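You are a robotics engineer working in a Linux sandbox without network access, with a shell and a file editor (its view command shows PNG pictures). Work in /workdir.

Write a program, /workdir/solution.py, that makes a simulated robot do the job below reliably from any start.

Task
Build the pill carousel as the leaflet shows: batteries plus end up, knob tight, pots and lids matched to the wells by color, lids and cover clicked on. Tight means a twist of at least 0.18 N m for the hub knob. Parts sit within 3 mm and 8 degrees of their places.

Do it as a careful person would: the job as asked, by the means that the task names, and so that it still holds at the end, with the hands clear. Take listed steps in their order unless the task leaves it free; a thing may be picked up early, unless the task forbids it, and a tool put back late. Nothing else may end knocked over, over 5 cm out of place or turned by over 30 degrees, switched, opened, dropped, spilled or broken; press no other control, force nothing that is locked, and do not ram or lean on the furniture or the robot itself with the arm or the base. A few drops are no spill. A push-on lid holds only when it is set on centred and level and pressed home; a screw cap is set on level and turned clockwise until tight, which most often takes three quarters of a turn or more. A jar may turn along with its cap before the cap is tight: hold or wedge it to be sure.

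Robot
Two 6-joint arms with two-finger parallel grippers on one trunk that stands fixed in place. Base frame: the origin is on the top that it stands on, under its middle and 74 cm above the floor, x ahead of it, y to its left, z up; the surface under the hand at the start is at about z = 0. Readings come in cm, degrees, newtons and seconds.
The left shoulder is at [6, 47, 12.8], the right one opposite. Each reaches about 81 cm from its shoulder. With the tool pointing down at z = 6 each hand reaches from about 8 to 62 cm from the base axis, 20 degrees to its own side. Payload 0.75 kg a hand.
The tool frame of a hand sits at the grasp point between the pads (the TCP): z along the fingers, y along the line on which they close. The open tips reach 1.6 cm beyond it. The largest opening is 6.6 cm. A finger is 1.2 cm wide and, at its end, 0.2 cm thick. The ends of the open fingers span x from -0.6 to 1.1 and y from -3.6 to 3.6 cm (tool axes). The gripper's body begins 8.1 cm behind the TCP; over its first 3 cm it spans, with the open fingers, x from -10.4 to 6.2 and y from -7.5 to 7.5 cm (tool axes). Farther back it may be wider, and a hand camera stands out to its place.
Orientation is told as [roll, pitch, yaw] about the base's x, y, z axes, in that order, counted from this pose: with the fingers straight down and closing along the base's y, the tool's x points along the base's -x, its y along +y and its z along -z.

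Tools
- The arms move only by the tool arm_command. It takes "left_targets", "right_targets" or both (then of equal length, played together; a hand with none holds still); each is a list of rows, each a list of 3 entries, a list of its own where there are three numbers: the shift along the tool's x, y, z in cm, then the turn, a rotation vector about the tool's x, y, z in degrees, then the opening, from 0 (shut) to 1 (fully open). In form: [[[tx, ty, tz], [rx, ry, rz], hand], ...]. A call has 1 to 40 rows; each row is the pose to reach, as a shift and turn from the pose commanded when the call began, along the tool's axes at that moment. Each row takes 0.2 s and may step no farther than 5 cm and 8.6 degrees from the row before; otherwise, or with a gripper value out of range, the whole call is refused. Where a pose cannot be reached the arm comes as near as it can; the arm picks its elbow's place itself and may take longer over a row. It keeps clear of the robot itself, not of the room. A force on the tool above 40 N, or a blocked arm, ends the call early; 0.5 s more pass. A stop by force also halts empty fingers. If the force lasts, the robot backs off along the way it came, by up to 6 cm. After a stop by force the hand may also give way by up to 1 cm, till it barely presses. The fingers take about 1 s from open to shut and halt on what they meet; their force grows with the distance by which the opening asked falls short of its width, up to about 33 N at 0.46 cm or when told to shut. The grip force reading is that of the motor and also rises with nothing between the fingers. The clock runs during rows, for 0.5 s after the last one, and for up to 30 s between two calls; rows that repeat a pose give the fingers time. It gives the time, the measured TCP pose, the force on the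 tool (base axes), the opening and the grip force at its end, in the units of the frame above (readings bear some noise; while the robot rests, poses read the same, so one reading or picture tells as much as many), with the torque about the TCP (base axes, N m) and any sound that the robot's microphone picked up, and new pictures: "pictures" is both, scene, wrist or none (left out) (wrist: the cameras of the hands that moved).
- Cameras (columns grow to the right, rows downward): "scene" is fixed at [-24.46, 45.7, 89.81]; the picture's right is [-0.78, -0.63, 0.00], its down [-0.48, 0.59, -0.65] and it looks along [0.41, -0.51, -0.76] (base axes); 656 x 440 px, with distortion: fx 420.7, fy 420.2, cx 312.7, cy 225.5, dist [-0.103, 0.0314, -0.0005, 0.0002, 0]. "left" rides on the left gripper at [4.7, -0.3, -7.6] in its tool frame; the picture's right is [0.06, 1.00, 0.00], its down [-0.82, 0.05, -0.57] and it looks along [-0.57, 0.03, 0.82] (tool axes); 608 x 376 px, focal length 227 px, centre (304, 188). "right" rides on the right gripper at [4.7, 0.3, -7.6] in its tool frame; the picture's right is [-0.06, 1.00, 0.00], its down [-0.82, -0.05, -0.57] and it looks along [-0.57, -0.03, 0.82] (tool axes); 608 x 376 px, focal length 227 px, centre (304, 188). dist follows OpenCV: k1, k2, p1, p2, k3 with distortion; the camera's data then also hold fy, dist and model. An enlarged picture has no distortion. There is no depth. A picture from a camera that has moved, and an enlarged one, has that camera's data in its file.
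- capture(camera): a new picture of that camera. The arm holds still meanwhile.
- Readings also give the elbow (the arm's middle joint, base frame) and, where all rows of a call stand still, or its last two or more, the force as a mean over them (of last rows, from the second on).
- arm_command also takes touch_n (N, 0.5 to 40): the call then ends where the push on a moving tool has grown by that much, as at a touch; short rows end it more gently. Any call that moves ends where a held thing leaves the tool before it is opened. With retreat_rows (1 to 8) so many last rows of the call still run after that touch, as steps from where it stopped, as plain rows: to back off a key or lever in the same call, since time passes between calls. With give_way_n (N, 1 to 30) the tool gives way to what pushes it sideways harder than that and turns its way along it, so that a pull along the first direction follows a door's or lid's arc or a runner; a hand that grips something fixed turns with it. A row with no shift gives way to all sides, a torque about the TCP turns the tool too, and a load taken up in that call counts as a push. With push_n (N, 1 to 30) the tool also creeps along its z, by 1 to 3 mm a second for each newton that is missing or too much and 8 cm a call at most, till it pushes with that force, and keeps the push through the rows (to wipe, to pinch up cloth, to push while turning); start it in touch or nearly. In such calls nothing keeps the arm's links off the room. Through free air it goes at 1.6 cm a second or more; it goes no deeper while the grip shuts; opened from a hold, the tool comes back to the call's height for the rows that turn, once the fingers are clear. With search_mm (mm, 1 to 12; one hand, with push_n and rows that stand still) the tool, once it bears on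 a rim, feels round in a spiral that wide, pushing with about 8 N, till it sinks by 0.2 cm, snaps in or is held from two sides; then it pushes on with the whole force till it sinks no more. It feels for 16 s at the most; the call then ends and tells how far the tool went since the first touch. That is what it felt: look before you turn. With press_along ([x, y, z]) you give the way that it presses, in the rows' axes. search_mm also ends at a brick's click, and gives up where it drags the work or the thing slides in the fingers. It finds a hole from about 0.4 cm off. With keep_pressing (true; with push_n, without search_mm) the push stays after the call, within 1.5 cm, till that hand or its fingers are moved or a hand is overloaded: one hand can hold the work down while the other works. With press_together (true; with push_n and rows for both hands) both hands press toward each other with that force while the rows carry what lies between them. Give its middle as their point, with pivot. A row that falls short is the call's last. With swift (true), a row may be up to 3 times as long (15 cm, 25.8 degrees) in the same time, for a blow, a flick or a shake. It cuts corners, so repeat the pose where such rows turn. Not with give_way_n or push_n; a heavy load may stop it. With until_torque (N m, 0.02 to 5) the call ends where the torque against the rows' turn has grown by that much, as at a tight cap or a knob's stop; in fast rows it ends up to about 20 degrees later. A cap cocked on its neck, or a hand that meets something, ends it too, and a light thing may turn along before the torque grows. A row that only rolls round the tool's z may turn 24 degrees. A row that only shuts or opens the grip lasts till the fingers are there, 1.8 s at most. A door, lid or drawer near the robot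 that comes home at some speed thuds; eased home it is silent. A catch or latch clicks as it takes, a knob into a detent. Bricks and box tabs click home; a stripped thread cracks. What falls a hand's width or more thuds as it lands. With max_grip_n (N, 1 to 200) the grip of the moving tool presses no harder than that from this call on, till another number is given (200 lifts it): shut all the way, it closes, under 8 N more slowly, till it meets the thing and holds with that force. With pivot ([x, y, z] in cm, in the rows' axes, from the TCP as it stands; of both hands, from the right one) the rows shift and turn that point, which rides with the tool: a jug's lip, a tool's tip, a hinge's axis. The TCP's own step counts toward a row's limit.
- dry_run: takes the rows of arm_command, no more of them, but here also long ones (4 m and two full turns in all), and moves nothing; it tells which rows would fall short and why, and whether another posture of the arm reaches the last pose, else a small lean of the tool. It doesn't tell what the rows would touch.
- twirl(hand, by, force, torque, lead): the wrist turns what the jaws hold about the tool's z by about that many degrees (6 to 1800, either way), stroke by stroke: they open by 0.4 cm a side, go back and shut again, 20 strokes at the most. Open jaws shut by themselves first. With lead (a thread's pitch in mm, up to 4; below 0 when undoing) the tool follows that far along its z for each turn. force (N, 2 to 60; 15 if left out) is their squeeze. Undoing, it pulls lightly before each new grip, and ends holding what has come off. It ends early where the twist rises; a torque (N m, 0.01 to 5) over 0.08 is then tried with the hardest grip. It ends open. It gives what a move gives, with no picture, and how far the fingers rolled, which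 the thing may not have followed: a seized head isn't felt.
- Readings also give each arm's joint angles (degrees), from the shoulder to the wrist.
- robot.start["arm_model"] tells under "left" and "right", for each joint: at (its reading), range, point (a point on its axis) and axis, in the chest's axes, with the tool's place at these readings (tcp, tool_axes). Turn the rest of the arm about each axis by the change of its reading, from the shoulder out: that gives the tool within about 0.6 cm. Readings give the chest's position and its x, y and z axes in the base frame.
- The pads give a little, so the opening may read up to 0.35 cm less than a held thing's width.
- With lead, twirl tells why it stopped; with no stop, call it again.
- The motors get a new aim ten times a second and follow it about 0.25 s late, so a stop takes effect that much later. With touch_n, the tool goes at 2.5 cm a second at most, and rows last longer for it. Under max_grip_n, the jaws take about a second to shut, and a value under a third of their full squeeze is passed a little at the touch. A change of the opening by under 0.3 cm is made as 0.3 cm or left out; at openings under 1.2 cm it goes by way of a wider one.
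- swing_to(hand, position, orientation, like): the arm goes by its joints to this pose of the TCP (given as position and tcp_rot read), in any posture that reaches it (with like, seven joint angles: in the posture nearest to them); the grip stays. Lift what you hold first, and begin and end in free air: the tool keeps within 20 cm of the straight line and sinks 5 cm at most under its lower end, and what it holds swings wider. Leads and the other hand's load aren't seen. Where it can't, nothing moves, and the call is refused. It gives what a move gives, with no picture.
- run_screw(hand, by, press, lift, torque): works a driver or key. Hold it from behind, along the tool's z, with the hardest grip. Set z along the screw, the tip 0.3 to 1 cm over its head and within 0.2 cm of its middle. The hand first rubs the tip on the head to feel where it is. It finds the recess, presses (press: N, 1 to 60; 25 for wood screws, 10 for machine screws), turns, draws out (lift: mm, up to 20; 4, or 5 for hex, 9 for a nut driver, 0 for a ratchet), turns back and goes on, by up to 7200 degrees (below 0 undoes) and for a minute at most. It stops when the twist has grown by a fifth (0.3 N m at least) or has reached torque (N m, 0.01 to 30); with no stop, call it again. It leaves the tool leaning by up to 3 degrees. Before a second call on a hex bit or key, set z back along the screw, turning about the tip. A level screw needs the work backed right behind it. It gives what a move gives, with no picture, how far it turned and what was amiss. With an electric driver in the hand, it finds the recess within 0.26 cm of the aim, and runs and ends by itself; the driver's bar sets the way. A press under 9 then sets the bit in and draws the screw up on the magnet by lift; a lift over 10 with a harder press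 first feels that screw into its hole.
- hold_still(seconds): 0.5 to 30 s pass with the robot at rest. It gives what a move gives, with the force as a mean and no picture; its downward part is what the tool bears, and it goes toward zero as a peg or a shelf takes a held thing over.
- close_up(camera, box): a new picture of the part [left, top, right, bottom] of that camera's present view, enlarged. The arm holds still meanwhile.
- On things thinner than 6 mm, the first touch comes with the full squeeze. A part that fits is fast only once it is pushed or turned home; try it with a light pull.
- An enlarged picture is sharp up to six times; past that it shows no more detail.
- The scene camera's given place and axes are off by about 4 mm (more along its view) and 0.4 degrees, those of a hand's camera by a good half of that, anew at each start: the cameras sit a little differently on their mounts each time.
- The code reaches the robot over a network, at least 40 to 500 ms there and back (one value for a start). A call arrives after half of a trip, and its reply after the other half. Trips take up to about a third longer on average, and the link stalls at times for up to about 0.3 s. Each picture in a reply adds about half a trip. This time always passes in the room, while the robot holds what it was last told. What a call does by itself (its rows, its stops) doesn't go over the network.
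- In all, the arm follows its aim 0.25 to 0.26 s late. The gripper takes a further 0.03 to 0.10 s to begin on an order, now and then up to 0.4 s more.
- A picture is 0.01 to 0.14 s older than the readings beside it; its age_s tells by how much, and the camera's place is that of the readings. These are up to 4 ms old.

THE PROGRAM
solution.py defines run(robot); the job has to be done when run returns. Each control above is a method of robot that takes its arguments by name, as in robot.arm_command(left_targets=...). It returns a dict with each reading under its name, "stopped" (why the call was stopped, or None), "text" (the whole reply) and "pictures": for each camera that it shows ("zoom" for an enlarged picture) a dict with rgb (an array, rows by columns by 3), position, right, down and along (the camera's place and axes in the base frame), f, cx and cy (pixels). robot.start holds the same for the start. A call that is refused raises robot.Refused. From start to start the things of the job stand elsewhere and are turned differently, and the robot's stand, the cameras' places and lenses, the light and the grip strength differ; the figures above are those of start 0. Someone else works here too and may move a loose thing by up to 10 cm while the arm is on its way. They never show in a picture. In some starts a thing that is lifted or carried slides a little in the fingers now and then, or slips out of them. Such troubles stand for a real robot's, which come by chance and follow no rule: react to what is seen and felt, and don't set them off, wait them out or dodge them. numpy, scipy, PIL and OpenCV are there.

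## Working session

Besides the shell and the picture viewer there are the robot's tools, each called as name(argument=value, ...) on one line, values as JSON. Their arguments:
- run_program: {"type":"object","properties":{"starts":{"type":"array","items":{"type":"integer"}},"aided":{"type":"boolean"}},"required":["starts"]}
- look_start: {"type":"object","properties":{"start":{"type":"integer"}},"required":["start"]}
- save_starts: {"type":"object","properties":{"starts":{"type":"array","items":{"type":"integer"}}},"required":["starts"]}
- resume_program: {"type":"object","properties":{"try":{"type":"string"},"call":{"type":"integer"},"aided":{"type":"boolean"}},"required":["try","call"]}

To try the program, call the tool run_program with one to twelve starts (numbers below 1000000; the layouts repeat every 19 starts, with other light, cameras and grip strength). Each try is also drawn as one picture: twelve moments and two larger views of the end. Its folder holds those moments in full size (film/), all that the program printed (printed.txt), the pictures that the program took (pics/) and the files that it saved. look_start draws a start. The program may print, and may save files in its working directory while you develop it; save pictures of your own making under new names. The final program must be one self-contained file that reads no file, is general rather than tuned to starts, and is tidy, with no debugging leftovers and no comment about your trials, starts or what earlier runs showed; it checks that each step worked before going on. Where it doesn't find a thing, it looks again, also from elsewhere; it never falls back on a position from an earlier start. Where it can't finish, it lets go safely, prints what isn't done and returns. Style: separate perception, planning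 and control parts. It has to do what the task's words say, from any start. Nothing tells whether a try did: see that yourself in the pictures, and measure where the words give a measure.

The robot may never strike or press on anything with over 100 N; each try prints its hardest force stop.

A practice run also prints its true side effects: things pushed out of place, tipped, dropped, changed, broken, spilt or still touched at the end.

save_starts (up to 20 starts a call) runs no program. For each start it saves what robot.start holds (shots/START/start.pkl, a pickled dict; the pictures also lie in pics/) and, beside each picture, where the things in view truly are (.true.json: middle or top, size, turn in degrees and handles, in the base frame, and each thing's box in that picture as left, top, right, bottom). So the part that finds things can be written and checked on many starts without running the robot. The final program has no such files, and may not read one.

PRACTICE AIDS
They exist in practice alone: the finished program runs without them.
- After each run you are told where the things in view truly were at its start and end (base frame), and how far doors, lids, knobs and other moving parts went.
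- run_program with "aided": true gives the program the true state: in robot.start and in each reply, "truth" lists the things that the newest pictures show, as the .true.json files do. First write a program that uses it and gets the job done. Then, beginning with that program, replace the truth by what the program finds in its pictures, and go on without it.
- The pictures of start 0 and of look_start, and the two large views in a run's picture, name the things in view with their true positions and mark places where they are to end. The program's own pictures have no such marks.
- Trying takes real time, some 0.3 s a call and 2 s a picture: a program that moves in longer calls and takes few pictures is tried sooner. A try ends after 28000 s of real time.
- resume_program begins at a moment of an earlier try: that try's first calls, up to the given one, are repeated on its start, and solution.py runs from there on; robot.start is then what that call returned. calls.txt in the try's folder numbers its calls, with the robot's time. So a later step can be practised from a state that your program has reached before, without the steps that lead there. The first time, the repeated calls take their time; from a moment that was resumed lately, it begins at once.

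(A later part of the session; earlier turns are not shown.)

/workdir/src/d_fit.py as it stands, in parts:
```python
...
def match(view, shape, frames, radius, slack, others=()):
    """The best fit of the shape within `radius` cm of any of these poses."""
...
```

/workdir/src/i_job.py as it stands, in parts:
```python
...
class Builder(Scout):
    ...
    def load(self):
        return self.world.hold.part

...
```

```bash
cd /workdir && sed -n 1,300p src/i_job.py
```

```text
# ======================================================================================
# The job: getting about and finding things.
# ======================================================================================

VIEWPOINTS = ((48, -60, 0), (44, -10, 10), (32, -10, 10), (26, 10, 0), (14, 40, -10), (14, 0, 0), (14, -80, 0), (21, -80, 0),
              (32, -30, 0))
WIDE = [104, 0, 504, 247]


class Trouble(Exception):
    """A step that can't be done."""


def ball(kind, frame, margin):
    return carry(frame, [0, 0, kind.height / 2]), math.hypot(kind.radius, kind.height / 2) + margin


class Scout:
    """Moves the hands about and keeps the world up to date."""

    def __init__(self, robot):
        self.link, self.world = Link(robot), World()
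        self.eyes, self.planner = Eyes(self.link, self.world), Planner(self.world)
        self.arms = {hand: Arm(self.link, self.world.belief, hand) for hand in SIDES}
        self.parked, self.given_up = set(), set()

    def go(self, hand, goal):
        """Bring a hand to a pose, with the other one out of its way."""
        for other in set(SIDES) - self.parked - {hand}:
            self.park(other)
        self.parked.discard(hand)
        self.drive(hand, goal)

    def drive(self, hand, goal):
        arm, world, goal = self.arms[hand], self.world, within_reach(hand, goal)
        if world.is_holding(hand):
            load = carry(world.held_pose(), outline(world.hold.part.kind))
            arm.travel(self.planner.route(hand, arm.tool, goal, arm.gap, load), 3.2)
        else:
            arm.travel(self.planner.route(hand, arm.tool, goal, max(arm.gap, arm.opening)), 4.2)

    def park(self, hand):
        self.drive(hand, around(hand, 27, -12, 20))
        self.parked.add(hand)

    def view_from(self, hand, tool):
        """A picture from this pose, or from as near it as the hand gets."""
        with contextlib.suppress(Mishap):
            self.go(hand, tool)
        if self.arms[hand].opening < WIDEST and not self.world.is_holding(hand):
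            self.arms[hand].set_fingers(WIDEST)
        return self.eyes.take(hand, WIDE)

    def look(self, hand, *balls):
        """An enlarged picture of these (middle, radius) pairs."""
        points = [middle + radius * way for middle, radius in balls for way in np.r_[np.eye(3), -np.eye(3)]]
        return self.eyes.aim_at(hand, np.array(points), self.arms[hand].tool)

    def find_axis(self, hand):
        """Look at a large part with the hand rolled either way; that tells how far the camera is from the hand's axis."""
        world, foot = self.world, pose(None, shoulder(hand))
        part = min((world.base, world.wheel), key=lambda part: distance(world.pose_of(part), foot))
        frame = world.pose_of(part)
        above = around(hand, min(distance(frame, foot), 46), SIDES[hand] * bearing(hand, frame), 16)
        self.eyes.calibrate(part, [self.view_from(hand, spun(above, twist)) for twist in (90, 0, -90)])
        note('MOUNT', hand, world.belief.state(hand)[12:], np.sqrt(np.diag(world.belief.spread))[world.belief.slots[hand]][12:])  #dev

    def survey(self):
        world, eyes = self.world, self.eyes
        far_side = np.array(list(itertools.product((42, 70), (-35, 45), (0, 26))), float)
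        scenes, views = [], {}
        for hand, arm in self.arms.items():
            self.drive(hand, pose(arm.tool[:3, :3], [*arm.tool[:2, 3], max(arm.tool[2, 3], 24)]))
        for hand in SIDES:
            scenes.append(eyes.aim_at('scene', far_side))
            views[hand] = [self.view_from(hand, around(hand, radius, angle, 25, lean)) for radius, angle, lean in VIEWPOINTS]
        left, right = views['left'], views['right']
        eyes.find(LEAFLET, scenes)
        for part, order in ((world.base, [view for pair in zip(left, right) for view in pair]), (world.wheel, left[::-1] + right)):
            eyes.find(part.kind, order)
            self.require(part)
            eyes.calibrate(part, left + right + scenes)
        eyes.find(LEAFLET, left[:4] + right[:4])
        for hand in reversed(SIDES):
            self.find_axis(hand)
        for kind in (POT, LID):
            eyes.find(kind, right[::-1] + left)
        for kind in (COVER, KNOB, BATTERY, BUSHING):
            eyes.find(kind, left[::-1] + right)
        note('LOST', [str(part) for part in world.lost()])  #dev

    def search(self, part, patience=None):
        """Look for a lost part from nearby, beginning where it was last or where its like are; tells whether it was found."""
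        world = self.world
        known = [other for other in world.parts if other.attitude is not None and other.kind is not LEAFLET]
        hints = [other for other in known if other is part] or [other for other in known if other.kind is part.kind] or known
        middle = np.mean([world.pose_of(other)[:2, 3] for other in hints], axis=0) if hints else np.array([30.0, 0.0])
        note('SEARCH', part, middle)  #dev
        for hand, tool in itertools.islice(self.planner.viewpoints(middle), patience):
            view = self.view_from(hand, tool)
            for attitude in part.kind.attitudes:
                self.eyes.find(part.kind, [view], attitude)
                if part.state != 'lost':
                    return True
        return False

    def require(self, part):
        """Find a lost part; if it doesn't show nearby, it may have been taken for one of its like."""
        if part.state == 'lost' and not self.search(part, 6):
            for other in self.world.parts:
                if other.kind is part.kind and other.state == 'loose':
                    other.state = 'lost'
            if not self.search(part):
                raise Trouble(f'the {part} is nowhere to be seen')

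    def find_lost(self, needed):
        """Look everywhere for the lost parts that are needed now, and briefly for those that might be in the way."""
        for part in self.world.lost():
            if part in needed:
                self.require(part)
            elif part.state == 'lost' and part not in self.given_up | {self.world.leaflet} and not self.search(part, 9):
                self.given_up.add(part)


# ======================================================================================
# The job: taking parts and putting them in their places.
# ======================================================================================

POT_ORDER = ('green', 'yellow', 'orange', 'red', 'pink', 'purple', 'blue')
LARGE = (COVER, WHEEL)
CLICK_FORCES = (17, 22, 27, 31)
LIGHT_GRIP, FIRM_GRIP = 20, 200
THREAD_PITCH = 0.125
TWIST_WANTED, TWIST_ENOUGH = 0.47, 0.40


class Builder(Scout):
    """`move` is the move under way; `setbacks` counts the mishaps with its part, `mishaps` those since it was gripped."""

    def __init__(self, robot):
        super().__init__(robot)
        self.move, self.setbacks, self.mishaps = None, 0, 0

    @property
    def arm(self):
        return self.arms[self.move.hand]

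    @property
    def load(self):
        return self.world.hold.part

    @property
    def load_pose(self):
        return self.arm.tool @ self.world.held_pose()

    @property
    def foot(self):
        """The middle of the held part's underside, in the tool's axes."""
        return self.world.held_pose()[:3, 3]

    def steps(self):
        """The parts and their seats in the leaflet's order."""
        world, base, wheel = self.world, self.world.base, self.world.wheel
        for battery, hole in zip(world.batteries, CELL_HOLES):
            yield battery, Seat(base, standing(*hole, 2.4), 2.0, HOLDER_TOP - 2.4, 0.05, (base,))
        yield world.cover, Seat(base, standing(13.72, 0, 3.2), 4.3, HOLDER_TOP - 3.2, 0.07, (base, *world.batteries))
        yield world.bushing, Seat(base, standing(0, 0, DECK), 4.8, PIN_TOP - DECK, 0.07, (base, world.cover))
        yield wheel, Seat(base, standing(0, 0, 2.4), 4.6, 3.6, 0.06, (base, world.bushing))
        yield world.knob, Seat(base, standing(0, 0, 6.05), 1.0, PIN_TOP - 6.05, 0.06, (wheel,))
        for colour in POT_ORDER:
            yield world.pots[colour], Seat(wheel, standing(*WELLS[colour], WELL_FLOOR), 1.6, WELL_RIM - WELL_FLOOR, 0.08, (wheel,))
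        for colour in POT_ORDER:
            yield world.lids[colour], Seat(world.pots[colour], standing(0, 0, 2.5), 1.3, 0.9, 0.06, (wheel, world.pots[colour]))

    # ---------------------------------------------------------------- taking

    def sight(self, part):
        """Make sure from above that a part and its neighbours are where they were."""
        world, eyes = self.world, self.eyes
        view = eyes.take(self.move.hand, WIDE)
        world.belief.loosen(part, [0.6, 0.6, 4])
        gone = [] if eyes.observe(view, part, 1.5) else [part]
        gone += eyes.missing(eyes.correct(view), [other for other in world.parts if other.state == 'loose' and other is not part])
        for other in gone:
            other.state = 'lost'
        if gone:
            raise Mishap(f'the {gone[0]} is not where it was')

    def close_on(self, part, force):
        """Shut the fingers on a part as planned, at the place where it shows now."""
        kind, world, arm, take = part.kind, self.world, self.arm, self.move.take
        planned = world.pose_of(part)
        arm.opening = min(kind.width + 2 * take.play, WIDEST)
        self.go(arm.hand, shifted(take.tool, (kind.bite + (9 if kind is WHEEL else 4.5)) * UP))
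        self.sight(part)
        frame = world.pose_of(part)
        if kind.period or is_lying(frame):
            grip = frame @ inverse(planned) @ take.tool
        else:
            grip = shifted(take.tool, frame[:3, 3] - planned[:3, 3])
        self.planner.failed.append(take.tool)
        if not arm.reaches(shifted(grip, -0.7 * UP)):
            raise Mishap(f'the {part} is out of reach that way')
        tips = np.array([0, 0, TIP])
        arm.slide(shifted(grip, (kind.bite + 2) * UP), shifted(grip, (kind.bite + 0.5) * UP), pace=1.0)
        arm.line_up(tips, carry(grip, tips) + (kind.bite + 0.5) * UP, 0.1 if kind is KNOB else take.play / 3.5, 3)
        arm.slide(grip)
        for _ in range(3):
            if not -0.35 < arm.tool[2, 3] - grip[2, 3] < 0.17:
                arm.dip(tips, carry(grip, tips)[2] - 0.05)
        arm.set_fingers(0, max_grip_n=force)
        note('   gripped', part, 'gap', arm.gap, arm.reading('finger_force'), 'off', arm.tool[:3, 3] - grip[:3, 3])  #dev

    def pick(self, part):
        kind = part.kind
        self.close_on(part, FIRM_GRIP)
        if not self.fits_fingers(kind):
            part.state = 'lost'
            raise Mishap(f'the fingers missed the {part}')
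        held = inverse(self.arm.tool) @ self.world.pose_of(part)
        held[1, 3] -= carry(held, [0, 0, kind.height - kind.bite / 2])[1]
        self.world.take_hold(self.move.hand, part, held)
        self.planner.failed.clear()
        self.mishaps = 0

    def fits_fingers(self, kind):
        return self.arm.opening == 0 and -0.55 < self.arm.gap - kind.width < 0.2

    def tool_for(self, goal, height=0.0):
        """The tool's pose that has the held part so far above its goal, turned as planned as far as the part allows."""
        kind, back = self.load.kind, inverse(self.world.held_pose())
        spare = wrap(tool_yaw(self.move.leave.tool) - tool_yaw(goal @ back))
        if kind is WHEEL or is_lying(goal):
            spare = 0
        elif kind.period:
            spare -= wrap(spare, kind.period)
        return shifted(spun(goal, spare), height * UP) @ back

    def check_load(self, goal):
        """Measure the held part in a picture that also shows its goal; returns the picture."""
        part, before = self.load, self.load_pose
        if not self.fits_fingers(part.kind):
            raise Mishap(f'the {part} has left the fingers')
        view = self.look(self.move.hand, ball(part.kind, before, 0.3), (goal[:3, 3], part.kind.radius + 2.5))
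        if not self.eyes.measure_hold(view, 0.07 + 0.02 * self.setbacks):
            raise Mishap(f'the {part} does not show between the fingers')
        after = self.load_pose
        if np.linalg.norm(after[:3, 3] - before[:3, 3]) > 0.5 or angle_between(after[:3, 2], before[:3, 2]) > 4:
            raise Mishap(f'the {part} has slid in the fingers')
        return view

    def check_seat(self, seat, view, shift):
        """Measure a seat that may have shifted by about so much; tells whether any of its marks showed."""
        self.world.belief.unsettle(seat.marks[-1], shift)
        return any([self.eyes.observe(view, mark, 0.5 + 3 * shift) for mark in seat.marks])

    # ---------------------------------------------------------------- leaving

    def let_go(self, goal, carrier=None):
        """Open the fingers on a part that rests at about this pose and lift them clear of it."""
        arm, part, kind = self.arm, self.load, self.load.kind
        if not self.is_on_pin():
            arm.relax()
        tool, frame = arm.tool, self.load_pose
        arm.set_fingers(min(kind.width + 2 * min(self.move.leave.play, 0.6), WIDEST))
        rest = spun(pose(goal[:3, :3], [*frame[:2, 3], goal[2, 3]]), yaw_of(frame) - yaw_of(goal))
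        self.world.belief.place(part, rest, 0.15, carrier)
        part.state, self.world.hold = 'loose', None
        top = shifted(tool, (kind.bite + (9 if kind is WHEEL else 3.5)) * UP)
        arm.slide(shifted(tool, (kind.bite + 0.5) * UP), within_reach(arm.hand, top), pace=0.8)

    def set_down(self):
        arm, spot = self.arm, self.move.stop
        self.go(arm.hand, self.tool_for(spot, 2.0))
        if self.mishaps < 5:
            self.check_load(spot)
        arm.slide(self.tool_for(spot, 0.8), self.tool_for(spot, -0.15), pace=0.4)
        if self.load_pose[2, 3] > spot[2, 3] + 0.5 and self.mishaps < 5:
            raise Mishap(f'something lies under the {self.load}')
        self.let_go(spot)

    def preview(self, seat):
        """Look at a seat with the hand as it will stand there, before a large part hides it."""
        view = self.view_from(self.move.hand, shifted(self.move.leave.tool, (seat.clear + 2) * UP))
        if not self.check_seat(seat, view, 0.25):
            self.find_again(seat)

    def approach(self, seat):
        """Carry the held part over its seat."""
        hand, goal = self.move.hand, self.world.seat_pose(seat)
        self.go(hand, self.tool_for(goal, seat.clear + 1.6))
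        view = self.check_load(goal)
        if self.load.kind in LARGE:
            self.check_seat(seat, view, 0.05)
        elif not self.check_seat(seat, view, 0.25) and not self.check_seat(seat, self.eyes.take(hand), 0.25):
            self.find_again(seat)

    def find_again(self, seat):
```

```bash
cd /workdir && sed -n 300,583p src/i_job.py
```

```text
    def find_again(self, seat):
        """Look for a seat from higher up, else count the base as lost; either way the move must be planned anew."""
        base = self.world.base
        for hand, tool in itertools.islice(self.planner.viewpoints(self.world.pose_of(base)[:2, 3]), 3):
            view = self.view_from(hand, shifted(tool, 5 * UP))
            self.world.belief.loosen(base, [2, 2, 6])
            if self.eyes.observe(view, seat.marks[0], 4.0, VAGUE, (-8, 0, 8)):
                break
        else:
            base.state = 'lost'
        raise Mishap(f'the {seat.carrier} was not where it had been')

    def enter(self, seat):
        """Bring the held part into the mouth of its seat."""
        arm, world = self.arm, self.world
        for attempt, nudge in enumerate((0, 0.07, -0.07)):
            goal = world.seat_pose(seat)
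            joints = arm.dipped(world.belief.read_joints(arm.hand, self.tool_for(goal, seat.mouth)), self.foot, goal[2, 3] + seat.mouth + 0.3)
            hover = world.belief.true_tool(arm.hand, tool_at(arm.hand, joints))
            arm.slide(*([] if attempt else [shifted(hover, (seat.clear + 0.5 - seat.mouth) * UP)]), hover)
            self.check_seat(seat, self.check_load(goal), 0.07)
            mouth = world.seat_pose(seat)[:3, 3] + seat.mouth * UP + nudge * hover[:3, 0] * [1, 1, 0]
            if not 0.12 < self.load_pose[2, 3] - mouth[2] < 0.6:
                arm.dip(self.foot, mouth[2] + 0.3)
            if arm.line_up(self.foot, mouth, seat.tolerance) < 3 * seat.tolerance and self.sinks(mouth[2]):
                return
            arm.dip(self.foot, mouth[2] + 0.5)
        raise Mishap(f'the {self.load} does not go in')

    def sinks(self, level):
        """Lower the held part; tells whether it gets below this level, as far as its kind can without a push or a turn."""
        for depth in (0.55, 0.9):
            self.arm.dip(self.foot, level - depth)
            note('   ENTRY', self.load, depth, self.load_pose[2, 3] - level, self.load_pose[:3, 3], 'F', self.arm.reading('contact_force'), 'stretch', stretch(self.arm.hand, self.arm.tool), self.link.sounds)  #dev
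            if self.load.kind is KNOB or self.load_pose[2, 3] < level - 0.55 * depth:
                return True
        return False

    def click(self, part):
        """Press ever harder with the shut fingers on the middle of a part that has been set on, until it is heard to snap."""
        arm, spot = self.arm, carry(self.world.pose_of(part), [0, 0, part.kind.height + 0.25])
        tip, axes = lowest_tip(arm.tool), arm.tool[:3, :3]
        arm.set_fingers(0)
        arm.slide(pose(axes, spot - axes @ tip + 1.6 * UP), pose(axes, spot - axes @ tip + 0.7 * UP))
        arm.line_up(tip, spot, 0.15, 3)
        arm.dip(tip, spot[2] - 0.15)
        for force in CLICK_FORCES:
            if not self.link.heard_click():
                arm.press(tip, force)
        arm.relax()
        arm.slide(within_reach(arm.hand, shifted(arm.tool, 3 * UP)))
        if not self.link.heard_click():
            raise Mishap(f'the {part} does not click on')

    def is_on_pin(self):
        """Whether the hand is at the knob, and the knob so low on its pin that the thread may have caught."""
        return (self.load.kind is KNOB and distance(self.load_pose, self.world.pose_of(self.world.base)) < 1.5
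                and self.load_pose[2, 3] < PIN_TOP + 0.1)

    def tighten(self, seat):
        """Screw the knob down stroke by stroke with a light grip, then nip it up with a firm one."""
        arm, side, level = self.arm, SIDES[self.move.hand], self.load_pose[2, 3]
        arm.press(self.foot, 2)
        for _ in range(12):
            begin = arm.joints[5]
            try:
                arm.roll(side * begin + 150, 18, until_torque=0.1, max_grip_n=LIGHT_GRIP)
                note('   stroke', 'z', self.load_pose[:3, 3], arm.reading('ft_torque'), arm.gap)  #dev
                arm.relax()
            except Mishap:
                if self.nip_up():
                    return
            level = max(level - THREAD_PITCH * abs(arm.joints[5] - begin) / 360, self.world.seat_pose(seat)[2, 3])
            arm.set_fingers(KNOB.width + 1.2)
            arm.roll(side * arm.joints[5] - 155, 23.5)
            self.check_seat(seat, self.eyes.take(arm.hand, WIDE), 0.3)
            arm.slide(pose(pointing(tool_yaw(arm.tool)), [*self.world.seat_pose(seat)[:2, 3], level + self.foot[2]]))
            arm.set_fingers(0, max_grip_n=LIGHT_GRIP)
            if not self.fits_fingers(KNOB):
                raise Mishap('the knob has come off its pin')
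        raise Trouble('the knob does not get tight')

    def nip_up(self):
        """Turn on in small steps; tells whether the twist, with the wrist's own friction in it, has got high enough."""
        arm, last, best = self.arm, 0.0, 0.0
        arm.roll(1.0, 1.0, max_grip_n=FIRM_GRIP)
        for _ in range(20):
            if best < TWIST_WANTED and abs(arm.joints[5]) < 169 and self.fits_fingers(KNOB):
                arm.roll(2.0, 2.0)
                twist = arm.reading('ft_torque')[2]
                last, best = twist, max(best, (twist + last) / 2)
                note('   nip', arm.reading('ft_torque'), arm.joints[5] - joints_for(arm.hand, arm.aim)[5], arm.gap, self.link.sounds)  #dev
        return best > TWIST_ENOUGH

    def insert(self, seat):
        part, world, arm = self.load, self.world, self.arm
        self.link.sounds = ''
        if not self.is_on_pin():
            self.approach(seat)
            self.enter(seat)
        goal = world.seat_pose(seat)
        if part.kind is KNOB:
            checkpoint(self, 'knob down')  #dev
            self.tighten(seat)
        elif part.kind is not LID:
            arm.slide(self.tool_for(goal, 0.15 if part.kind is COVER else -0.2), pace=0.45)
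            if self.load_pose[2, 3] > goal[2, 3] + (0.9 if part.kind is COVER else 0.5):
                raise Mishap(f'the {part} does not go home')
        note('   HOME', part, self.load_pose[:3, 3] - goal[:3, 3])  #dev
        self.let_go(goal, seat.carrier)
        if part.kind is not KNOB:
            self.confirm(part, seat)
        self.finish(part)

    def finish(self, part):
        if part.kind in (COVER, LID) and not self.link.heard_click():
            self.click(part)
        part.state = 'fitted'

    def confirm(self, part, seat):
        """See that a part sits in its seat, if need be from several sides."""
        world, hand = self.world, self.move.hand
        for swing in (0, 40, -80):
            if swing:
                self.go(hand, spun(shifted(self.arm.tool, 1.5 * UP), swing))
            view = self.look(hand, ball(part.kind, world.seat_pose(seat), 3))
            self.check_seat(seat, view, 0.1)
            frame = self.eyes.measure_seated(view, part)
            note('   FITTED', part, None if frame is None else (inverse(world.seat_pose(seat)) @ frame)[:3, 3], None if frame is None else yaw_of(inverse(world.seat_pose(seat)) @ frame))  #dev
            if frame is not None and is_home(part.kind, inverse(world.seat_pose(seat)) @ frame):
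                return
        if frame is None:
            part.state = 'lost'
        else:
            world.belief.place(part, frame, 0.3)
        raise Mishap(f'the {part} does not sit in its place')

    # ---------------------------------------------------------------- the whole

    def back_off(self):
        """See whether the part is still held, and rise a little; the knob is not pulled off its pin."""
        arm = self.arm
        if self.world.hold and self.is_on_pin():
            self.let_go(standing(*self.load_pose[:3, 3]), self.world.wheel)
        if self.world.hold:
            arm.set_fingers(0, max_grip_n=FIRM_GRIP)
            if not self.fits_fingers(self.load.kind):
                self.world.belief.place(self.load, standing(*self.load_pose[:2, 3], 0, yaw_of(self.load_pose)))
                self.load.state, self.world.hold = 'lost', None
        if arm.opening == 0 and not self.world.hold:
            arm.set_fingers(max(arm.gap + 1.2, 3.0))
        arm.slide(within_reach(arm.hand, shifted(arm.tool, 3 * UP)))

    def recover(self, part, seat):
        """Get clear after a mishap; a part that has left the fingers over its seat may be in it, or have dragged it."""
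        world, was_held = self.world, part.state == 'held'
        self.back_off()
        if was_held and part.state != 'held' and distance(world.pose_of(part), world.seat_pose(seat)) < 2.5:
            world.belief.place(part, shifted(world.seat_pose(seat), 0.3 * (part.kind is KNOB) * UP), 0.15, seat.carrier)
            part.state = 'loose'
            self.arm.set_fingers(WIDEST)
            self.check_seat(seat, self.eyes.take(self.move.hand, WIDE), 1.0)
            if part.kind is not KNOB:
                self.confirm(part, seat)
                self.finish(part)

    def advance(self, part, seat):
        """Make the next move that brings a part toward its seat."""
        world = self.world
        self.find_lost([part, *seat.carrier.stack])
        if part.state == 'held':
            self.move = self.planner.onward(self.move.hand, part, world.held_pose(), world.seat_pose(seat), self.mishaps > 2)
        else:
            self.move = self.planner.move(part, world.seat_pose(seat))
        if self.move.cost == math.inf:
            raise Trouble(f'no hand gets the {part} to its place')
        note('MOVE', part, self.move.hand, 'cost', self.move.cost, 'lean', lean_of(self.move.leave.tool), 'twist', self.move.take.tool is not None and twist_of(self.move.hand, self.move.take.tool), twist_of(self.move.hand, self.move.leave.tool), 'play', self.move.take.play, self.move.leave.play, 'stop', None if self.move.stop is None else self.move.stop[:2, 3])  #dev
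        if part.state != 'held':
            if part.kind in LARGE and self.move.stop is None:
                self.preview(seat)
            self.pick(part)
        if self.move.stop is None:
            self.insert(seat)
        else:
            self.set_down()

    def install(self, part, seat):
        upset, self.setbacks = False, 0
        for _ in range(24):
            try:
                if upset and self.move:
                    self.recover(part, seat)
                else:
                    self.advance(part, seat)
                upset = False
            except Mishap as mishap:
                note('MISHAP', mishap, self.link.sounds)  #dev
                upset, self.setbacks, self.mishaps = True, self.setbacks + 1, self.mishaps + 1
            if part.state == 'fitted':
                return
        raise Trouble(f'the {part} could not be fitted')

    def inspect(self):
        """Look the carousel over; returns those of its outer parts that don't show in their places."""
        world = self.world
        unseen = [world.base, world.cover, world.wheel, world.knob, *world.lids.values()]
        world.belief.loosen(world.base, [0.3, 0.3, 2])
        world.belief.loosen(world.wheel, [0.05, 0.05, 4])
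        for hand, tool in itertools.islice(self.planner.viewpoints(world.pose_of(world.wheel)[:2, 3]), 3):
            view = self.view_from(hand, shifted(tool, 5 * UP))
            unseen = [part for part in unseen if not self.eyes.observe(view, part, 1.0, yaws=(-6, 0, 6) if part.kind is WHEEL else (0,))]
            note('INSPECT', [str(part) for part in unseen], world.belief.state(world.wheel))  #dev
            if not unseen:
                break
        return unseen

    def turn_wheel(self, angle):
        """Lead the wheel round by one of its lids; the pot's play in the well takes up a degree."""
        self.move, lid = self.planner.handle(self.world.lids.values())
        hub = self.world.pose_of(self.world.wheel)
        with contextlib.suppress(Mishap):
            self.close_on(lid, LIGHT_GRIP)
            self.arm.slide(hub @ standing(0, 0, 0, angle + math.copysign(1, angle)) @ inverse(hub) @ self.arm.tool, pace=0.2)
        self.back_off()

    def true_up(self):
        """The wheel spins freely, so the work may have turned it."""
        world = self.world
        for tries_left in (3, 2, 1, 0):
            unseen = self.inspect()
            stray = yaw_of(inverse(world.pose_of(world.base)) @ world.pose_of(world.wheel))
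            if abs(stray) < 3 or not tries_left:
                break
            self.turn_wheel(-stray)
        if abs(stray) > 6:
            raise Trouble('the wheel does not turn back to its place')
        if unseen:
            raise Trouble(f'the {unseen[0]} does not show in its place')

    def build(self):
        if self.world.lost(BASE):  #dev
            self.survey()
        for part, seat in self.steps():
            if part.state != 'fitted':
                checkpoint(self, str(part))  #dev
                self.install(part, seat)
        checkpoint(self, 'all in')  #dev
        self.true_up()

    def put_away(self):
        """Leave the held part on the free table, or else on whatever is under it."""
        self.back_off()
        if self.world.hold:
            self.mishaps = math.inf
            self.move = self.planner.onward(self.move.hand, self.load, self.world.held_pose(), None, True)
            if self.move.cost < math.inf:
                self.set_down()
            else:
                self.arm.lower_until_touch()
                self.arm.set_fingers(WIDEST)
                self.load.state, self.world.hold = 'lost', None

    def withdraw(self):
        """Let go of whatever is held and take both hands away."""
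        for _ in range(5):
            with contextlib.suppress(Mishap):
                if self.world.hold:
                    self.put_away()
                for hand in sorted(set(SIDES) - self.parked):
                    self.park(hand)
                return


def run(robot):
    job = Builder(robot)
    restore(job)  #dev
    try:
        job.build()
        print('The carousel is built.')
    except Exception as trouble:
        note(_traceback.format_exc())  #dev
        left = [str(part) for part, _ in job.steps() if part.state != 'fitted']
        print(f'Stopped: {trouble}. Not fitted: {", ".join(left) or "nothing"}.')
    job.withdraw()
```

```bash
cd /workdir/tools && cat sh.sh && ./sh.sh 033_start19 280 327 200
```

```text
#!/bin/bash
# sh.sh RUN FROM TO
awk -F'[][ ]' -v a=$2 -v b=$3 '$2>=a && $2<=b' /workdir/runs/$1/notes.txt | grep -v "verify\|audit\|cand \|sup 0.00 0\|travel " | sed 's/tint.*//; s/ [0-9]*s\]/]/; s/  */ /g' | cut -c1-${4:-175} | awk '/line up/{sub(/.*line up/,""); s=s $0; next} {if(s!="")print "      LU",s; s=""; print}'
[280 p61] slide off [ 0.01 -0.03 -0.07] F [0.8, 1.4, -0.1]
[280 p61] SEARCH bushing [ 6.68 -2.09]
[284 p62] found bushing [ 6.61 -2.67 -58.68] sup 0.63 [38.52 0.74 0.43]
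[284 p62] MOVE bushing right cost 1.07 lean 60.00 twist -145.57 15.47 play 0.90 0.90 stop [12. -6.]
[284 p62] tight route -0.36
[286 p63] observe bushing right sup 0.69 70 miss [ 0.03 0.08 -0.37] [ 0.1 0.06 -0.35] sur 1.18 now [ 6.65 -2.59 -59.01] 
[288 p63] slide off [ 0.13 -0.09 -0.14] F [1.6, 0.0, -3.1]
      LU  0 [ 0.15 -0.06]
[289 p63] slide off [ 0.12 -0.1 -0.16] F [0.1, -0.8, -3.6]
[290 p63] gripped bushing gap 1.67 33.30 off [ 0.11 -0.17 -0.2 ]
[290 p63] tight route -0.80
[291 p63] MISHAP the right arm fell short heard: snap
[293 p63] slide off [-0.06 -0.26 -0.49] F [0.7, -0.4, -0.2]
[293 p63] MOVE bushing right cost 0.10 lean 60.58 twist False 15.51 play 0.00 0.90 stop [12. -6.]
[294 p63] MISHAP the right arm fell short heard: snap
[296 p63] slide off [ 0.08 -0.21 -0.29] F [0.9, 0.3, 0.3]
[296 p63] MOVE bushing right cost 0.10 lean 60.58 twist False 15.51 play 0.00 0.90 stop [12. -6.]
[296 p63] tight route -0.21
[297 p63] MISHAP the right arm fell short heard: snap
[299 p63] MISHAP the right arm fell short heard: snap
[301 p63] slide off [0.1 0.21 0.68] F [1.0, 0.2, -0.8]
[301 p63] MOVE bushing right cost 0.10 lean 60.58 twist False 15.51 play 0.00 0.90 stop [12. -6.]
[301 p63] tight route -0.20
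[302 p63] MISHAP the right arm fell short heard: snap
[304 p63] slide off [ 0.07 -0.17 -0.67] F [-1.3, 3.1, 1.2]
[304 p63] MOVE bushing right cost 0.10 lean 60.58 twist False 15.51 play 0.00 0.90 stop [12. -6.]
[304 p63] tight route -0.21
[307 p63] slide off [0.04 0.4 0.84] F [0.5, -0.3, 6.4]
[310 p63] slide off [ 0.1 -0.01 -0.11] F [1.4, 1.4, -1.0]
[310 p63] MOVE bushing left cost 0.08 lean -0.00 twist 0.12 6.42 play 0.90 0.90 stop None
[311 p63] MISHAP the right arm fell short heard: snap
[312 p63] slide off [ 0.05 -0.02 0.12] F [-2.6, -0.6, -0.9]
[312 p63] MOVE bushing left cost 0.08 lean -0.00 twist 0.12 6.42 play 0.90 0.90 stop None
[313 p63] MISHAP the right arm fell short heard: snap
[314 p63] slide off [-0.04 0.02 0.01] F [-3.1, 0.2, -3.3]
[314 p63] MOVE bushing left cost 0.08 lean -0.00 twist 0.12 6.42 play 0.90 0.90 stop None
[315 p63] MISHAP the right arm fell short heard: snap
[316 p63] slide off [-0.06 -0.03 -0. ] F [0.3, 0.4, -0.4]
[316 p63] MOVE bushing left cost 0.08 lean -0.00 twist 0.12 6.42 play 0.90 0.90 stop None
[317 p63] MISHAP the right arm fell short heard: snap
[318 p63] slide off [0.06 0.02 0.01] F [2.7, 0.4, 1.8]
[318 p63] MOVE bushing left cost 0.08 lean -0.00 twist 0.12 6.42 play 0.90 0.90 stop None
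[319 p63] MISHAP the right arm fell short heard: snap
[320 p63] slide off [ 0.02 0. -0. ] F [1.4, -0.3, 1.1]
[320 p63] MOVE bushing left cost 0.08 lean -0.00 twist 0.12 6.42 play 0.90 0.90 stop None
[321 p63] MISHAP the right arm fell short heard: snap
[322 p63] slide off [ 0.05 -0. -0.02] F [2.5, 0.2, 2.3]
[322 p63] Traceback (most recent call last):
[327 p63] END cpu 127.72
```

```bash
cd /workdir && ls runs/033_start19 && python - <<'E'
import pickle
log=pickle.load(open('runs/033_start19/log.pkl','rb'))
print(type(log), len(log))
e=log[290]
print(type(e), e if not isinstance(e,(dict,)) else e.keys())
E
sed -n 1,119p src/b_robot.py
```

```text
calls.txt
ck_223.pkl
ck_265.pkl
ck_59.pkl
ck_86.pkl
film
film.png
log.pkl
notes.txt
pics
printed.txt
solution.py
<class 'list'> 328
<class 'tuple'> ('arm_command', {'right_targets': [[[0.0, 0.0, 0.0], [0.0, 0.0, 0.0], 0.0]], 'max_grip_n': 200}, {'stopped': None, 'text': "time_s: 614.3\nleft_position: [32.07, 41.06, 20.39]\nleft_tcp_rot: [-2.4, 1.1, -12.8]\nleft_contact_force: [-0.3, 0.2, 0.3]\nleft_mean force: [0.15, -0.04, 0.1]\nleft_ft_torque: [-0.01, -0.02, 0.0]\nleft_finger_gap: 5.9\nleft_finger_force: 0.1\nleft_joint angles: [11.0, -16.3, 0.0, 111.9, 2.4, 85.7, -2.0]\nleft_elbow: [3.3, 47.5, 43.31]\nright_position: [8.11, -5.53, 1.88]\nright_tcp_rot: [-1.7, 29.2, -64.0]\nright_contact_force: [-0.3, -1.5, -0.2]\nright_mean force: [0.41, -2.09, -1.09]\nright_ft_torque: [0.11, -0.12, 0.0]\nright_finger_gap: 1.67\nright_finger_force: 33.3\nright_joint angles: [78.1, 13.1, 0.0, 122.3, 42.7, 28.4, 106.5]\nright_elbow: [8.6, -34.7, 40.71]\nright joints allow a turn about the tool's z of: [70.0, -280.0]\nchest position: [-0.01, 0.0, 12.8]\nchest axes: [[1.0, 0.0, 0.0], [0.0, 1.0, 0.0], [0.0, 0.0, 1.0]]", 'time_s': 614.3, 'left_position':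 [32.07, 41.06, 20.39], 'left_tcp_rot': [-2.4, 1.1, -12.8], 'left_contact_force': [-0.3, 0.2, 0.3], 'left_mean force': [0.15, -0.04, 0.1], 'left_ft_torque': [-0.01, -0.02, 0.0], 'left_finger_gap': 5.9, 'left_finger_force': 0.1, 'left_joint angles': [11.0, -16.3, 0.0, 111.9, 2.4, 85.7, -2.0], 'left_elbow': [3.3, 47.5, 43.31], 'right_position': [8.11, -5.53, 1.88], 'right_tcp_rot': [-1.7, 29.2, -64.0], 'right_contact_force': [-0.3, -1.5, -0.2], 'right_mean force': [0.41, -2.09, -1.09], 'right_ft_torque': [0.11, -0.12, 0.0], 'right_finger_gap': 1.67, 'right_finger_force': 33.3, 'right_joint angles': [78.1, 13.1, 0.0, 122.3, 42.7, 28.4, 106.5], 'right_elbow': [8.6, -34.7, 40.71], "right joints allow a turn about the tool's z of": [70.0, -280.0], 'chest position': [-0.01, 0.0, 12.8], 'chest axes': [[1.0, 0.0, 0.0], [0.0, 1.0, 0.0], [0.0, 0.0, 1.0]], 'pictures': {}})


# ======================================================================================
# The robot's build.
# ======================================================================================

SIDES = {'left': 1, 'right': -1}
UPPER_ARM, FOREARM, HAND = np.array([6.0, 0.0, 30.0]), 30.0, 19.97
JOINT_RANGE = np.array([[-175, 175], [-104, 70], [2, 171], [-175, 175], [-105, 126], [-175, 175]], float)
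WIDEST, TIP = 6.6, 1.7
MOUNTS = {'left': pose(turn([-28.07, -26.45, 83.65]), [4.70, -0.28, -7.555]),
          'right': pose(turn([-26.88, -28.53, 90.22]), [4.70, 0.28, -7.555])}


def shoulder(hand):
    return np.array([6.0, 47.0 * SIDES[hand], 12.8])


def spin(axis, angle):
    c, s = math.cos(math.radians(angle)), math.sin(math.radians(angle))
    i, j = (axis + 1) % 3, (axis + 2) % 3
    matrix = np.eye(3)
    matrix[i, i], matrix[i, j], matrix[j, i], matrix[j, j] = c, -s, s, c
    return matrix


def arm_links(hand, joints):
    """The elbow, the wrist and the tool's pose at these six joint angles."""
    side = SIDES[hand]
    axes = spin(2, -side * joints[0]) @ spin(1, joints[1])
    elbow = shoulder(hand) + axes @ UPPER_ARM
    axes = axes @ spin(1, joints[2] - 90)
    wrist = elbow + FOREARM * axes[:, 0]
    axes = axes @ spin(0, -side * joints[3]) @ spin(1, joints[4]) @ spin(0, -side * joints[5])
    return elbow, wrist, pose(axes @ spin(1, 90), wrist + HAND * axes[:, 0])


def tool_at(hand, joints):
    return arm_links(hand, joints)[2]


def stretch(hand, tool):
    """How far the wrist is from the shoulder."""
    return float(np.linalg.norm(tool[:3, 3] - HAND * tool[:3, 2] - shoulder(hand)))


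def joints_for(hand, tool):
    """The joint angles, elbow up, that bring the tool to this pose or as near as the arm's length allows."""
    side, upper = SIDES[hand], np.linalg.norm(UPPER_ARM)
    wrist = tool[:3, 3] - HAND * tool[:3, 2] - shoulder(hand)
    out, span = math.hypot(wrist[0], wrist[1]), np.linalg.norm(wrist)
    rise = math.atan2(out, wrist[2]) - math.acos(np.clip((upper ** 2 + span ** 2 - FOREARM ** 2) / (2 * upper * span), -1, 1))
    drop = math.degrees(math.atan2(upper * math.cos(rise) - wrist[2], out - upper * math.sin(rise)))
    lift = math.degrees(rise - math.atan2(UPPER_ARM[0], UPPER_ARM[2]))
    m = (spin(2, heading(wrist)) @ spin(1, drop)).T @ tool[:3, :3] @ spin(1, -90)
    roll, pitch, twist = np.degrees([math.atan2(m[1, 0], -m[2, 0]), math.acos(np.clip(m[0, 0], -1, 1)),
                                     math.atan2(m[0, 1], m[0, 2])])
    return np.array([-side * heading(wrist), lift, drop + 90 - lift, -side * roll, pitch, -side * twist])


def gravity_load(hand, joints):
    """Roughly, the share of the arm's weight that twists each joint."""
    elbow, wrist, tool = arm_links(hand, joints)
    out = np.array([math.cos(math.radians(joints[0])), -SIDES[hand] * math.sin(math.radians(joints[0])), 0])
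    upper, fore, grip = (elbow - shoulder(hand)) @ out, (wrist - elbow) @ out, (tool[:3, 3] - wrist) @ out
    return np.array([0, 2.1 * upper + 1.2 * fore + 0.4 * grip, 1.2 * fore + 0.4 * grip, 0, 0.4 * grip, 0]) / 30


def pointing(yaw, lean=0.0):
    """The tool's axes with the fingers leaning away from the camera's side."""
    return spin(2, yaw) @ spin(1, -lean) @ TOOL_DOWN


def lowest_tip(tool):
    """The point of the shut fingers, in the tool's axes, that touches a level top first."""
    return np.array([0.3 - 0.55 * np.clip(tool[2, 0] / 0.09, -1, 1), 0, TIP - 0.05])


def fingers_shape(gap):
    """The two fingers and their slides, a little generous, in the tool's axes."""
    wedge = np.array([[0.9, 0, 1.95], [-0.2, 0, 1.95], [0.9, 0.3, 1.95], [-0.2, 0.3, 1.95], [1.9, 0.3, -3], [1.9, 2.6, -3],
                      [-3.7, 0.7, -5.1], [-3.7, 2.6, -5.1], [0, 0.7, -6], [1.9, 2.6, -6]])
    slide = np.array([[x, y, z] for x, z in [(1.8, -2.9), (2.9, -3.6), (3.4, -5), (3, -6.2), (-3.7, -6.2), (-3.7, -5.1)]
                      for y in (0.7, 4.4)])
    shape = Shape()
    for side, corners in itertools.product((-1, 1), (wedge, slide)):
        shape.solid_hull((corners + [0, gap / 2, 0]) * [1, side, 1])
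    return shape


def hand_points(gap):
    """Points on the hand's surface in the tool's axes, and how much room each one needs."""
    points = []
    for back in (0, 0.4, 0.8, 1.3, 1.9, 2.6, 3.4, 4.4):
        for x in np.linspace(-0.4 - 0.5 * back, 0.9 + 0.2 * back, 5):
            points += [(x, gap / 2 + y, TIP - back) for y in (0, 0.22 + 0.45 * back)]
    points += [(x, gap / 2 + y, z) for x, z in ((-3.7, -5.1), (-1, -3.6), (1.8, -2.9), (3.2, -4), (3.2, -7), (-3.7, -7))
               for y in (0.5, 1.8, 3.1)]
    points += [(x, -y, z) for x, y, z in points]
    rail = itertools.product((-2.6, 0, 2.6), np.linspace(-7.5, 7.5, 9), (-7.7, -10.2))
    camera = itertools.product((4.5, 6.3), (-1.2, 1.2), (-7.2, -9.5))
    bracket = [(x, y, z) for x, z in ((-4.5, -8.7), (-7, -11), (-9, -10.2), (-10.8, -9.6), (-12.2, -12), (-8.5, -14.2))
               for y in (-2.6, 0, 2.6)]
    wrist = [(*(4.5 * spin(2, angle)[:2, 0]), z) for angle in range(0, 360, 45) for z in (-13.5, -18, -22)]
    points += [*rail, *camera, *bracket, *wrist]
    points = np.array(points)
    return points, np.clip(0.1 + 0.07 * (TIP - points[:, 2]), 0.1, 0.9)


def fixtures_shape():
    """The robot's mast and the feet of its arms."""
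    shape = Shape().solid_tube(0, 5.4, 0, 4.5).solid_tube(0, 3.8, 0, 11).solid_tube(0, 5.3, 0, 60, (-4, 0))
    for hand in SIDES:
        shape.solid_tube(0, 10.2, 0, 1.2, shoulder(hand)[:2]).solid_tube(0, 6.8, 0, 16, shoulder(hand)[:2])
    return shape


FIXTURES = fixtures_shape()
KEEP_OUT = Shape().solid_tube(0, 11.05, 0, 8.55, shoulder('left')[:2]).solid_tube(0, 11.05, 0, 8.55, shoulder('right')[:2])
```

```bash
cd /workdir && python - <<'E'
import pickle,re
log=pickle.load(open('runs/033_start19/log.pkl','rb'))
for k in [291,294,297,299,302,311,313,321]:
    name,args,rep=log[k]
    t=rep['text']
    rows=args.get('right_targets') or args.get('left_targets')
    print(k,name,len(rows), rep['stopped'])
    print('   ', [l for l in t.split('\n') if not re.match(r'(left_|time_s|chest|right_(contact|mean|ft|finger))',l)])
E
python - <<'E'
import pickle,re,glob
for f in sorted(glob.glob('/workdir/runs/0[23][0-9]_*/log.pkl')):
    if int(f.split('/')[-2][:3])<27: continue
    log=pickle.load(open(f,'rb'))
    for k,e in enumerate(log):
        if len(e)<3 or not isinstance(e[2],dict): continue
        t=e[2].get('text','')
        if 'out of reach' in t and e[0]!='dry_run':
            print(f.split('/')[-2],k,[l for l in t.split('\n') if 'out of reach' in l or 'fall' in l][0][:260])
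E
```

```text
291 arm_command 33 None
    ['right_position: [10.87, -7.54, 5.44]', 'right_tcp_rot: [5.7, -48.7, 73.1]', 'right_joint angles: [84.4, 1.6, 0.0, 141.7, -167.2, 12.4, 174.8]', 'right_elbow: [6.7, -40.3, 42.62]', 'right hand out of reach, approached as far as the arm can: row 25 (row 25: joint 6 at its end (1 is at the shoulder); short by 0.4 cm and 3.0 degrees)', "right joints allow a turn about the tool's z of: [0.0, -350.0]"]
294 arm_command 10 None
    ['right_position: [10.75, -8.02, 7.26]', 'right_tcp_rot: [4.8, -48.1, 75.5]', 'right_joint angles: [83.7, -2.7, 0.0, 141.4, -168.7, 7.0, 174.3]', 'right_elbow: [6.51, -42.5, 43.1]', 'right hand out of reach, approached as far as the arm can: row 2 (row 2: joint 6 at its end (1 is at the shoulder); short by 0.5 cm and 3.0 degrees)', "right joints allow a turn about the tool's z of: [0.0, -350.0]"]
297 arm_command 11 None
    ['right_position: [10.82, -8.11, 10.08]', 'right_tcp_rot: [5.7, -48.9, 74.9]', 'right_joint angles: [83.3, -7.6, 0.0, 139.9, -154.4, 1.5, 159.8]', 'right_elbow: [6.18, -45.09, 43.31]', "right hand out of reach, approached as far as the arm can: row 1 (row 1: the arm can't take that pose from this posture; short by 1.4 cm and 0.0 degrees)", "right joints allow a turn about the tool's z of: [40.0, -350.0]"]
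299 arm_command 8 None
    ['right_position: [10.64, -7.8, 11.98]', 'right_tcp_rot: [6.6, -50.5, 74.9]', 'right_joint angles: [83.1, -10.1, 0.0, 138.8, -153.9, -0.6, 159.0]', 'right_elbow: [6.11, -46.41, 43.43]', 'right hand out of reach, approached as far as the arm can: row 4 (row 4: joint 6 at its end (1 is at the shoulder); short by 0.6 cm and 1.0 degrees)', "right joints allow a turn about the tool's z of: [340.0, -350.0]"]
302 arm_command 12 None
    ['right_position: [11.16, -7.27, 15.98]', 'right_tcp_rot: [6.3, -53.9, 77.6]', 'right_joint angles: [80.7, -14.4, 0.0, 135.9, -140.7, -5.9, 142.6]', 'right_elbow: [5.7, -48.7, 43.3]', "right hand out of reach, approached as far as the arm can: row 2 (row 2: the arm can't take that pose from this posture; short by 0.4 cm and 1.0 degrees)", "right joints allow a turn about the tool's z of: [40.0, -320.0]"]
311 arm_command 22 None
    ['right_position: [26.26, -30.62, 16.55]', 'right_tcp_rot: [3.0, -19.7, 38.3]', 'right_joint angles: [36.1, -30.2, 0.0, 132.5, -175.6, -58.3, 175.6]', 'right_elbow: [-1.99, -52.89, 41.69]', 'right hand out of reach, approached as far as the arm can: row 12 (row 12: joint 4, 6 at its end (1 is at the shoulder); short by 0.7 cm and 4.0 degrees)', "right joints allow a turn about the tool's z of: [0.0, -350.0]"]
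313 arm_command 13 None
    ['right_position: [27.36, -32.04, 17.0]', 'right_tcp_rot: [3.5, -17.7, 34.3]', 'right_joint angles: [31.8, -29.1, 0.0, 130.5, -175.2, -61.2, 175.3]', 'right_elbow: [-2.0, -51.89, 41.9]', 'right hand out of reach, approached as far as the arm can: row 3 (row 3: joint 4, 6 at its end (1 is at the shoulder); short by 0.8 cm and 3.0 degrees)', "right joints allow a turn about the tool's z of: [0.0, -350.0]"]
321 arm_command 11 None
    ['right_position: [30.56, -36.3, 18.54]', 'right_tcp_rot: [3.7, -11.6, 23.4]', 'right_joint angles: [20.3, -24.1, 0.0, 122.8, -175.4, -70.1, 175.3]', 'right_elbow: [-0.41, -49.4, 42.59]', 'right hand out of reach, approached as far as the arm can: row 2 (row 2: joint 4, 6 at its end (1 is at the shoulder); short by 0.4 cm and 2.0 degrees)', "right joints allow a turn about the tool's z of: [0.0, -350.0]"]
028_start110 184 left hand out of reach, approached as far as the arm can: row 2 (row 2: the arm would meet the robot's body; short by 0.4 cm and 0.0 degrees)
028_start110 191 left hand out of reach, approached as far as the arm can: row 1 (row 1: the arm would meet the robot's body; short by 0.5 cm and 0.0 degrees)
032_start110 181 left hand out of reach, approached as far as the arm can: row 3 (row 3: the arm would meet the robot's body; short by 0.6 cm and 0.0 degrees)
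033_start19 291 right hand out of reach, approached as far as the arm can: row 25 (row 25: joint 6 at its end (1 is at the shoulder); short by 0.4 cm and 3.0 degrees)
033_start19 294 right hand out of reach, approached as far as the arm can: row 2 (row 2: joint 6 at its end (1 is at the shoulder); short by 0.5 cm and 3.0 degrees)
033_start19 297 right hand out of reach, approached as far as the arm can: row 1 (row 1: the arm can't take that pose from this posture; short by 1.4 cm and 0.0 degrees)
033_start19 299 right hand out of reach, approached as far as the arm can: row 4 (row 4: joint 6 at its end (1 is at the shoulder); short by 0.6 cm and 1.0 degrees)
033_start19 302 right hand out of reach, approached as far as the arm can: row 2 (row 2: the arm can't take that pose from this posture; short by 0.4 cm and 1.0 degrees)
033_start19 311 right hand out of reach, approached as far as the arm can: row 12 (row 12: joint 4, 6 at its end (1 is at the shoulder); short by 0.7 cm and 4.0 degrees)
033_start19 313 right hand out of reach, approached as far as the arm can: row 3 (row 3: joint 4, 6 at its end (1 is at the shoulder); short by 0.8 cm and 3.0 degrees)
033_start19 315 right hand out of reach, approached as far as the arm can: row 3 (row 3: joint 4, 6 at its end (1 is at the shoulder); short by 0.9 cm and 4.0 degrees)
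033_start19 317 right hand out of reach, approached as far as the arm can: row 3 (row 3: joint 4, 6 at its end (1 is at the shoulder); short by 0.8 cm and 4.0 degrees)
033_start19 319 right hand out of reach, approached as far as the arm can: row 3 (row 3: joint 4, 6 at its end (1 is at the shoulder); short by 0.7 cm and 4.0 degrees)
033_start19 321 right hand out of reach, approached as far as the arm can: row 2 (row 2: joint 4, 6 at its end (1 is at the shoulder); short by 0.4 cm and 2.0 degrees)
033_start19 323 right hand out of reach, approached as far as the arm can: row 2 (row 2: joint 4, 6 at its end (1 is at the shoulder); short by 0.4 cm and 2.0 degrees)
033_start19 324 right hand out of reach, approached as far as the arm can: row 2 (row 2: joint 4, 6 at its end (1 is at the shoulder); short by 0.4 cm and 3.0 degrees)
033_start19 325 right hand out of reach, approached as far as the arm can: row 2 (row 2: joint 4, 6 at its end (1 is at the shoulder); short by 0.4 cm and 3.0 degrees)
033_start19 326 right hand out of reach, approached as far as the arm can: row 3 (row 3: joint 4, 6 at its end (1 is at the shoulder); short by 0.6 cm and 5.0 degrees)
033_start19 327 right hand out of reach, approached as far as the arm can: row 3 (row 3: joint 4, 6 at its end (1 is at the shoulder); short by 0.6 cm and 5.0 degrees)
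033_start22 294 right hand out of reach, approached as far as the arm can: row 6 (row 6: the arm would meet the robot's body; short by 0.1 cm and 4.0 degrees)
033_start30 90 left hand out of reach, approached as far as the arm can: row 6 (row 6: the arm would meet the robot's body; short by 0.2 cm and 6.0 degrees)
033_start30 164 left hand out of reach, approached as far as the arm can: row 4 (row 4: the arm can't take that pose from this posture; short by 0.1 cm and 5.0 degrees)
033_start30 403 right hand out of reach, approached as far as the arm can: row 4 (row 4: the arm can't take that pose from this posture; short by 1.3 cm and 2.0 degrees)
```

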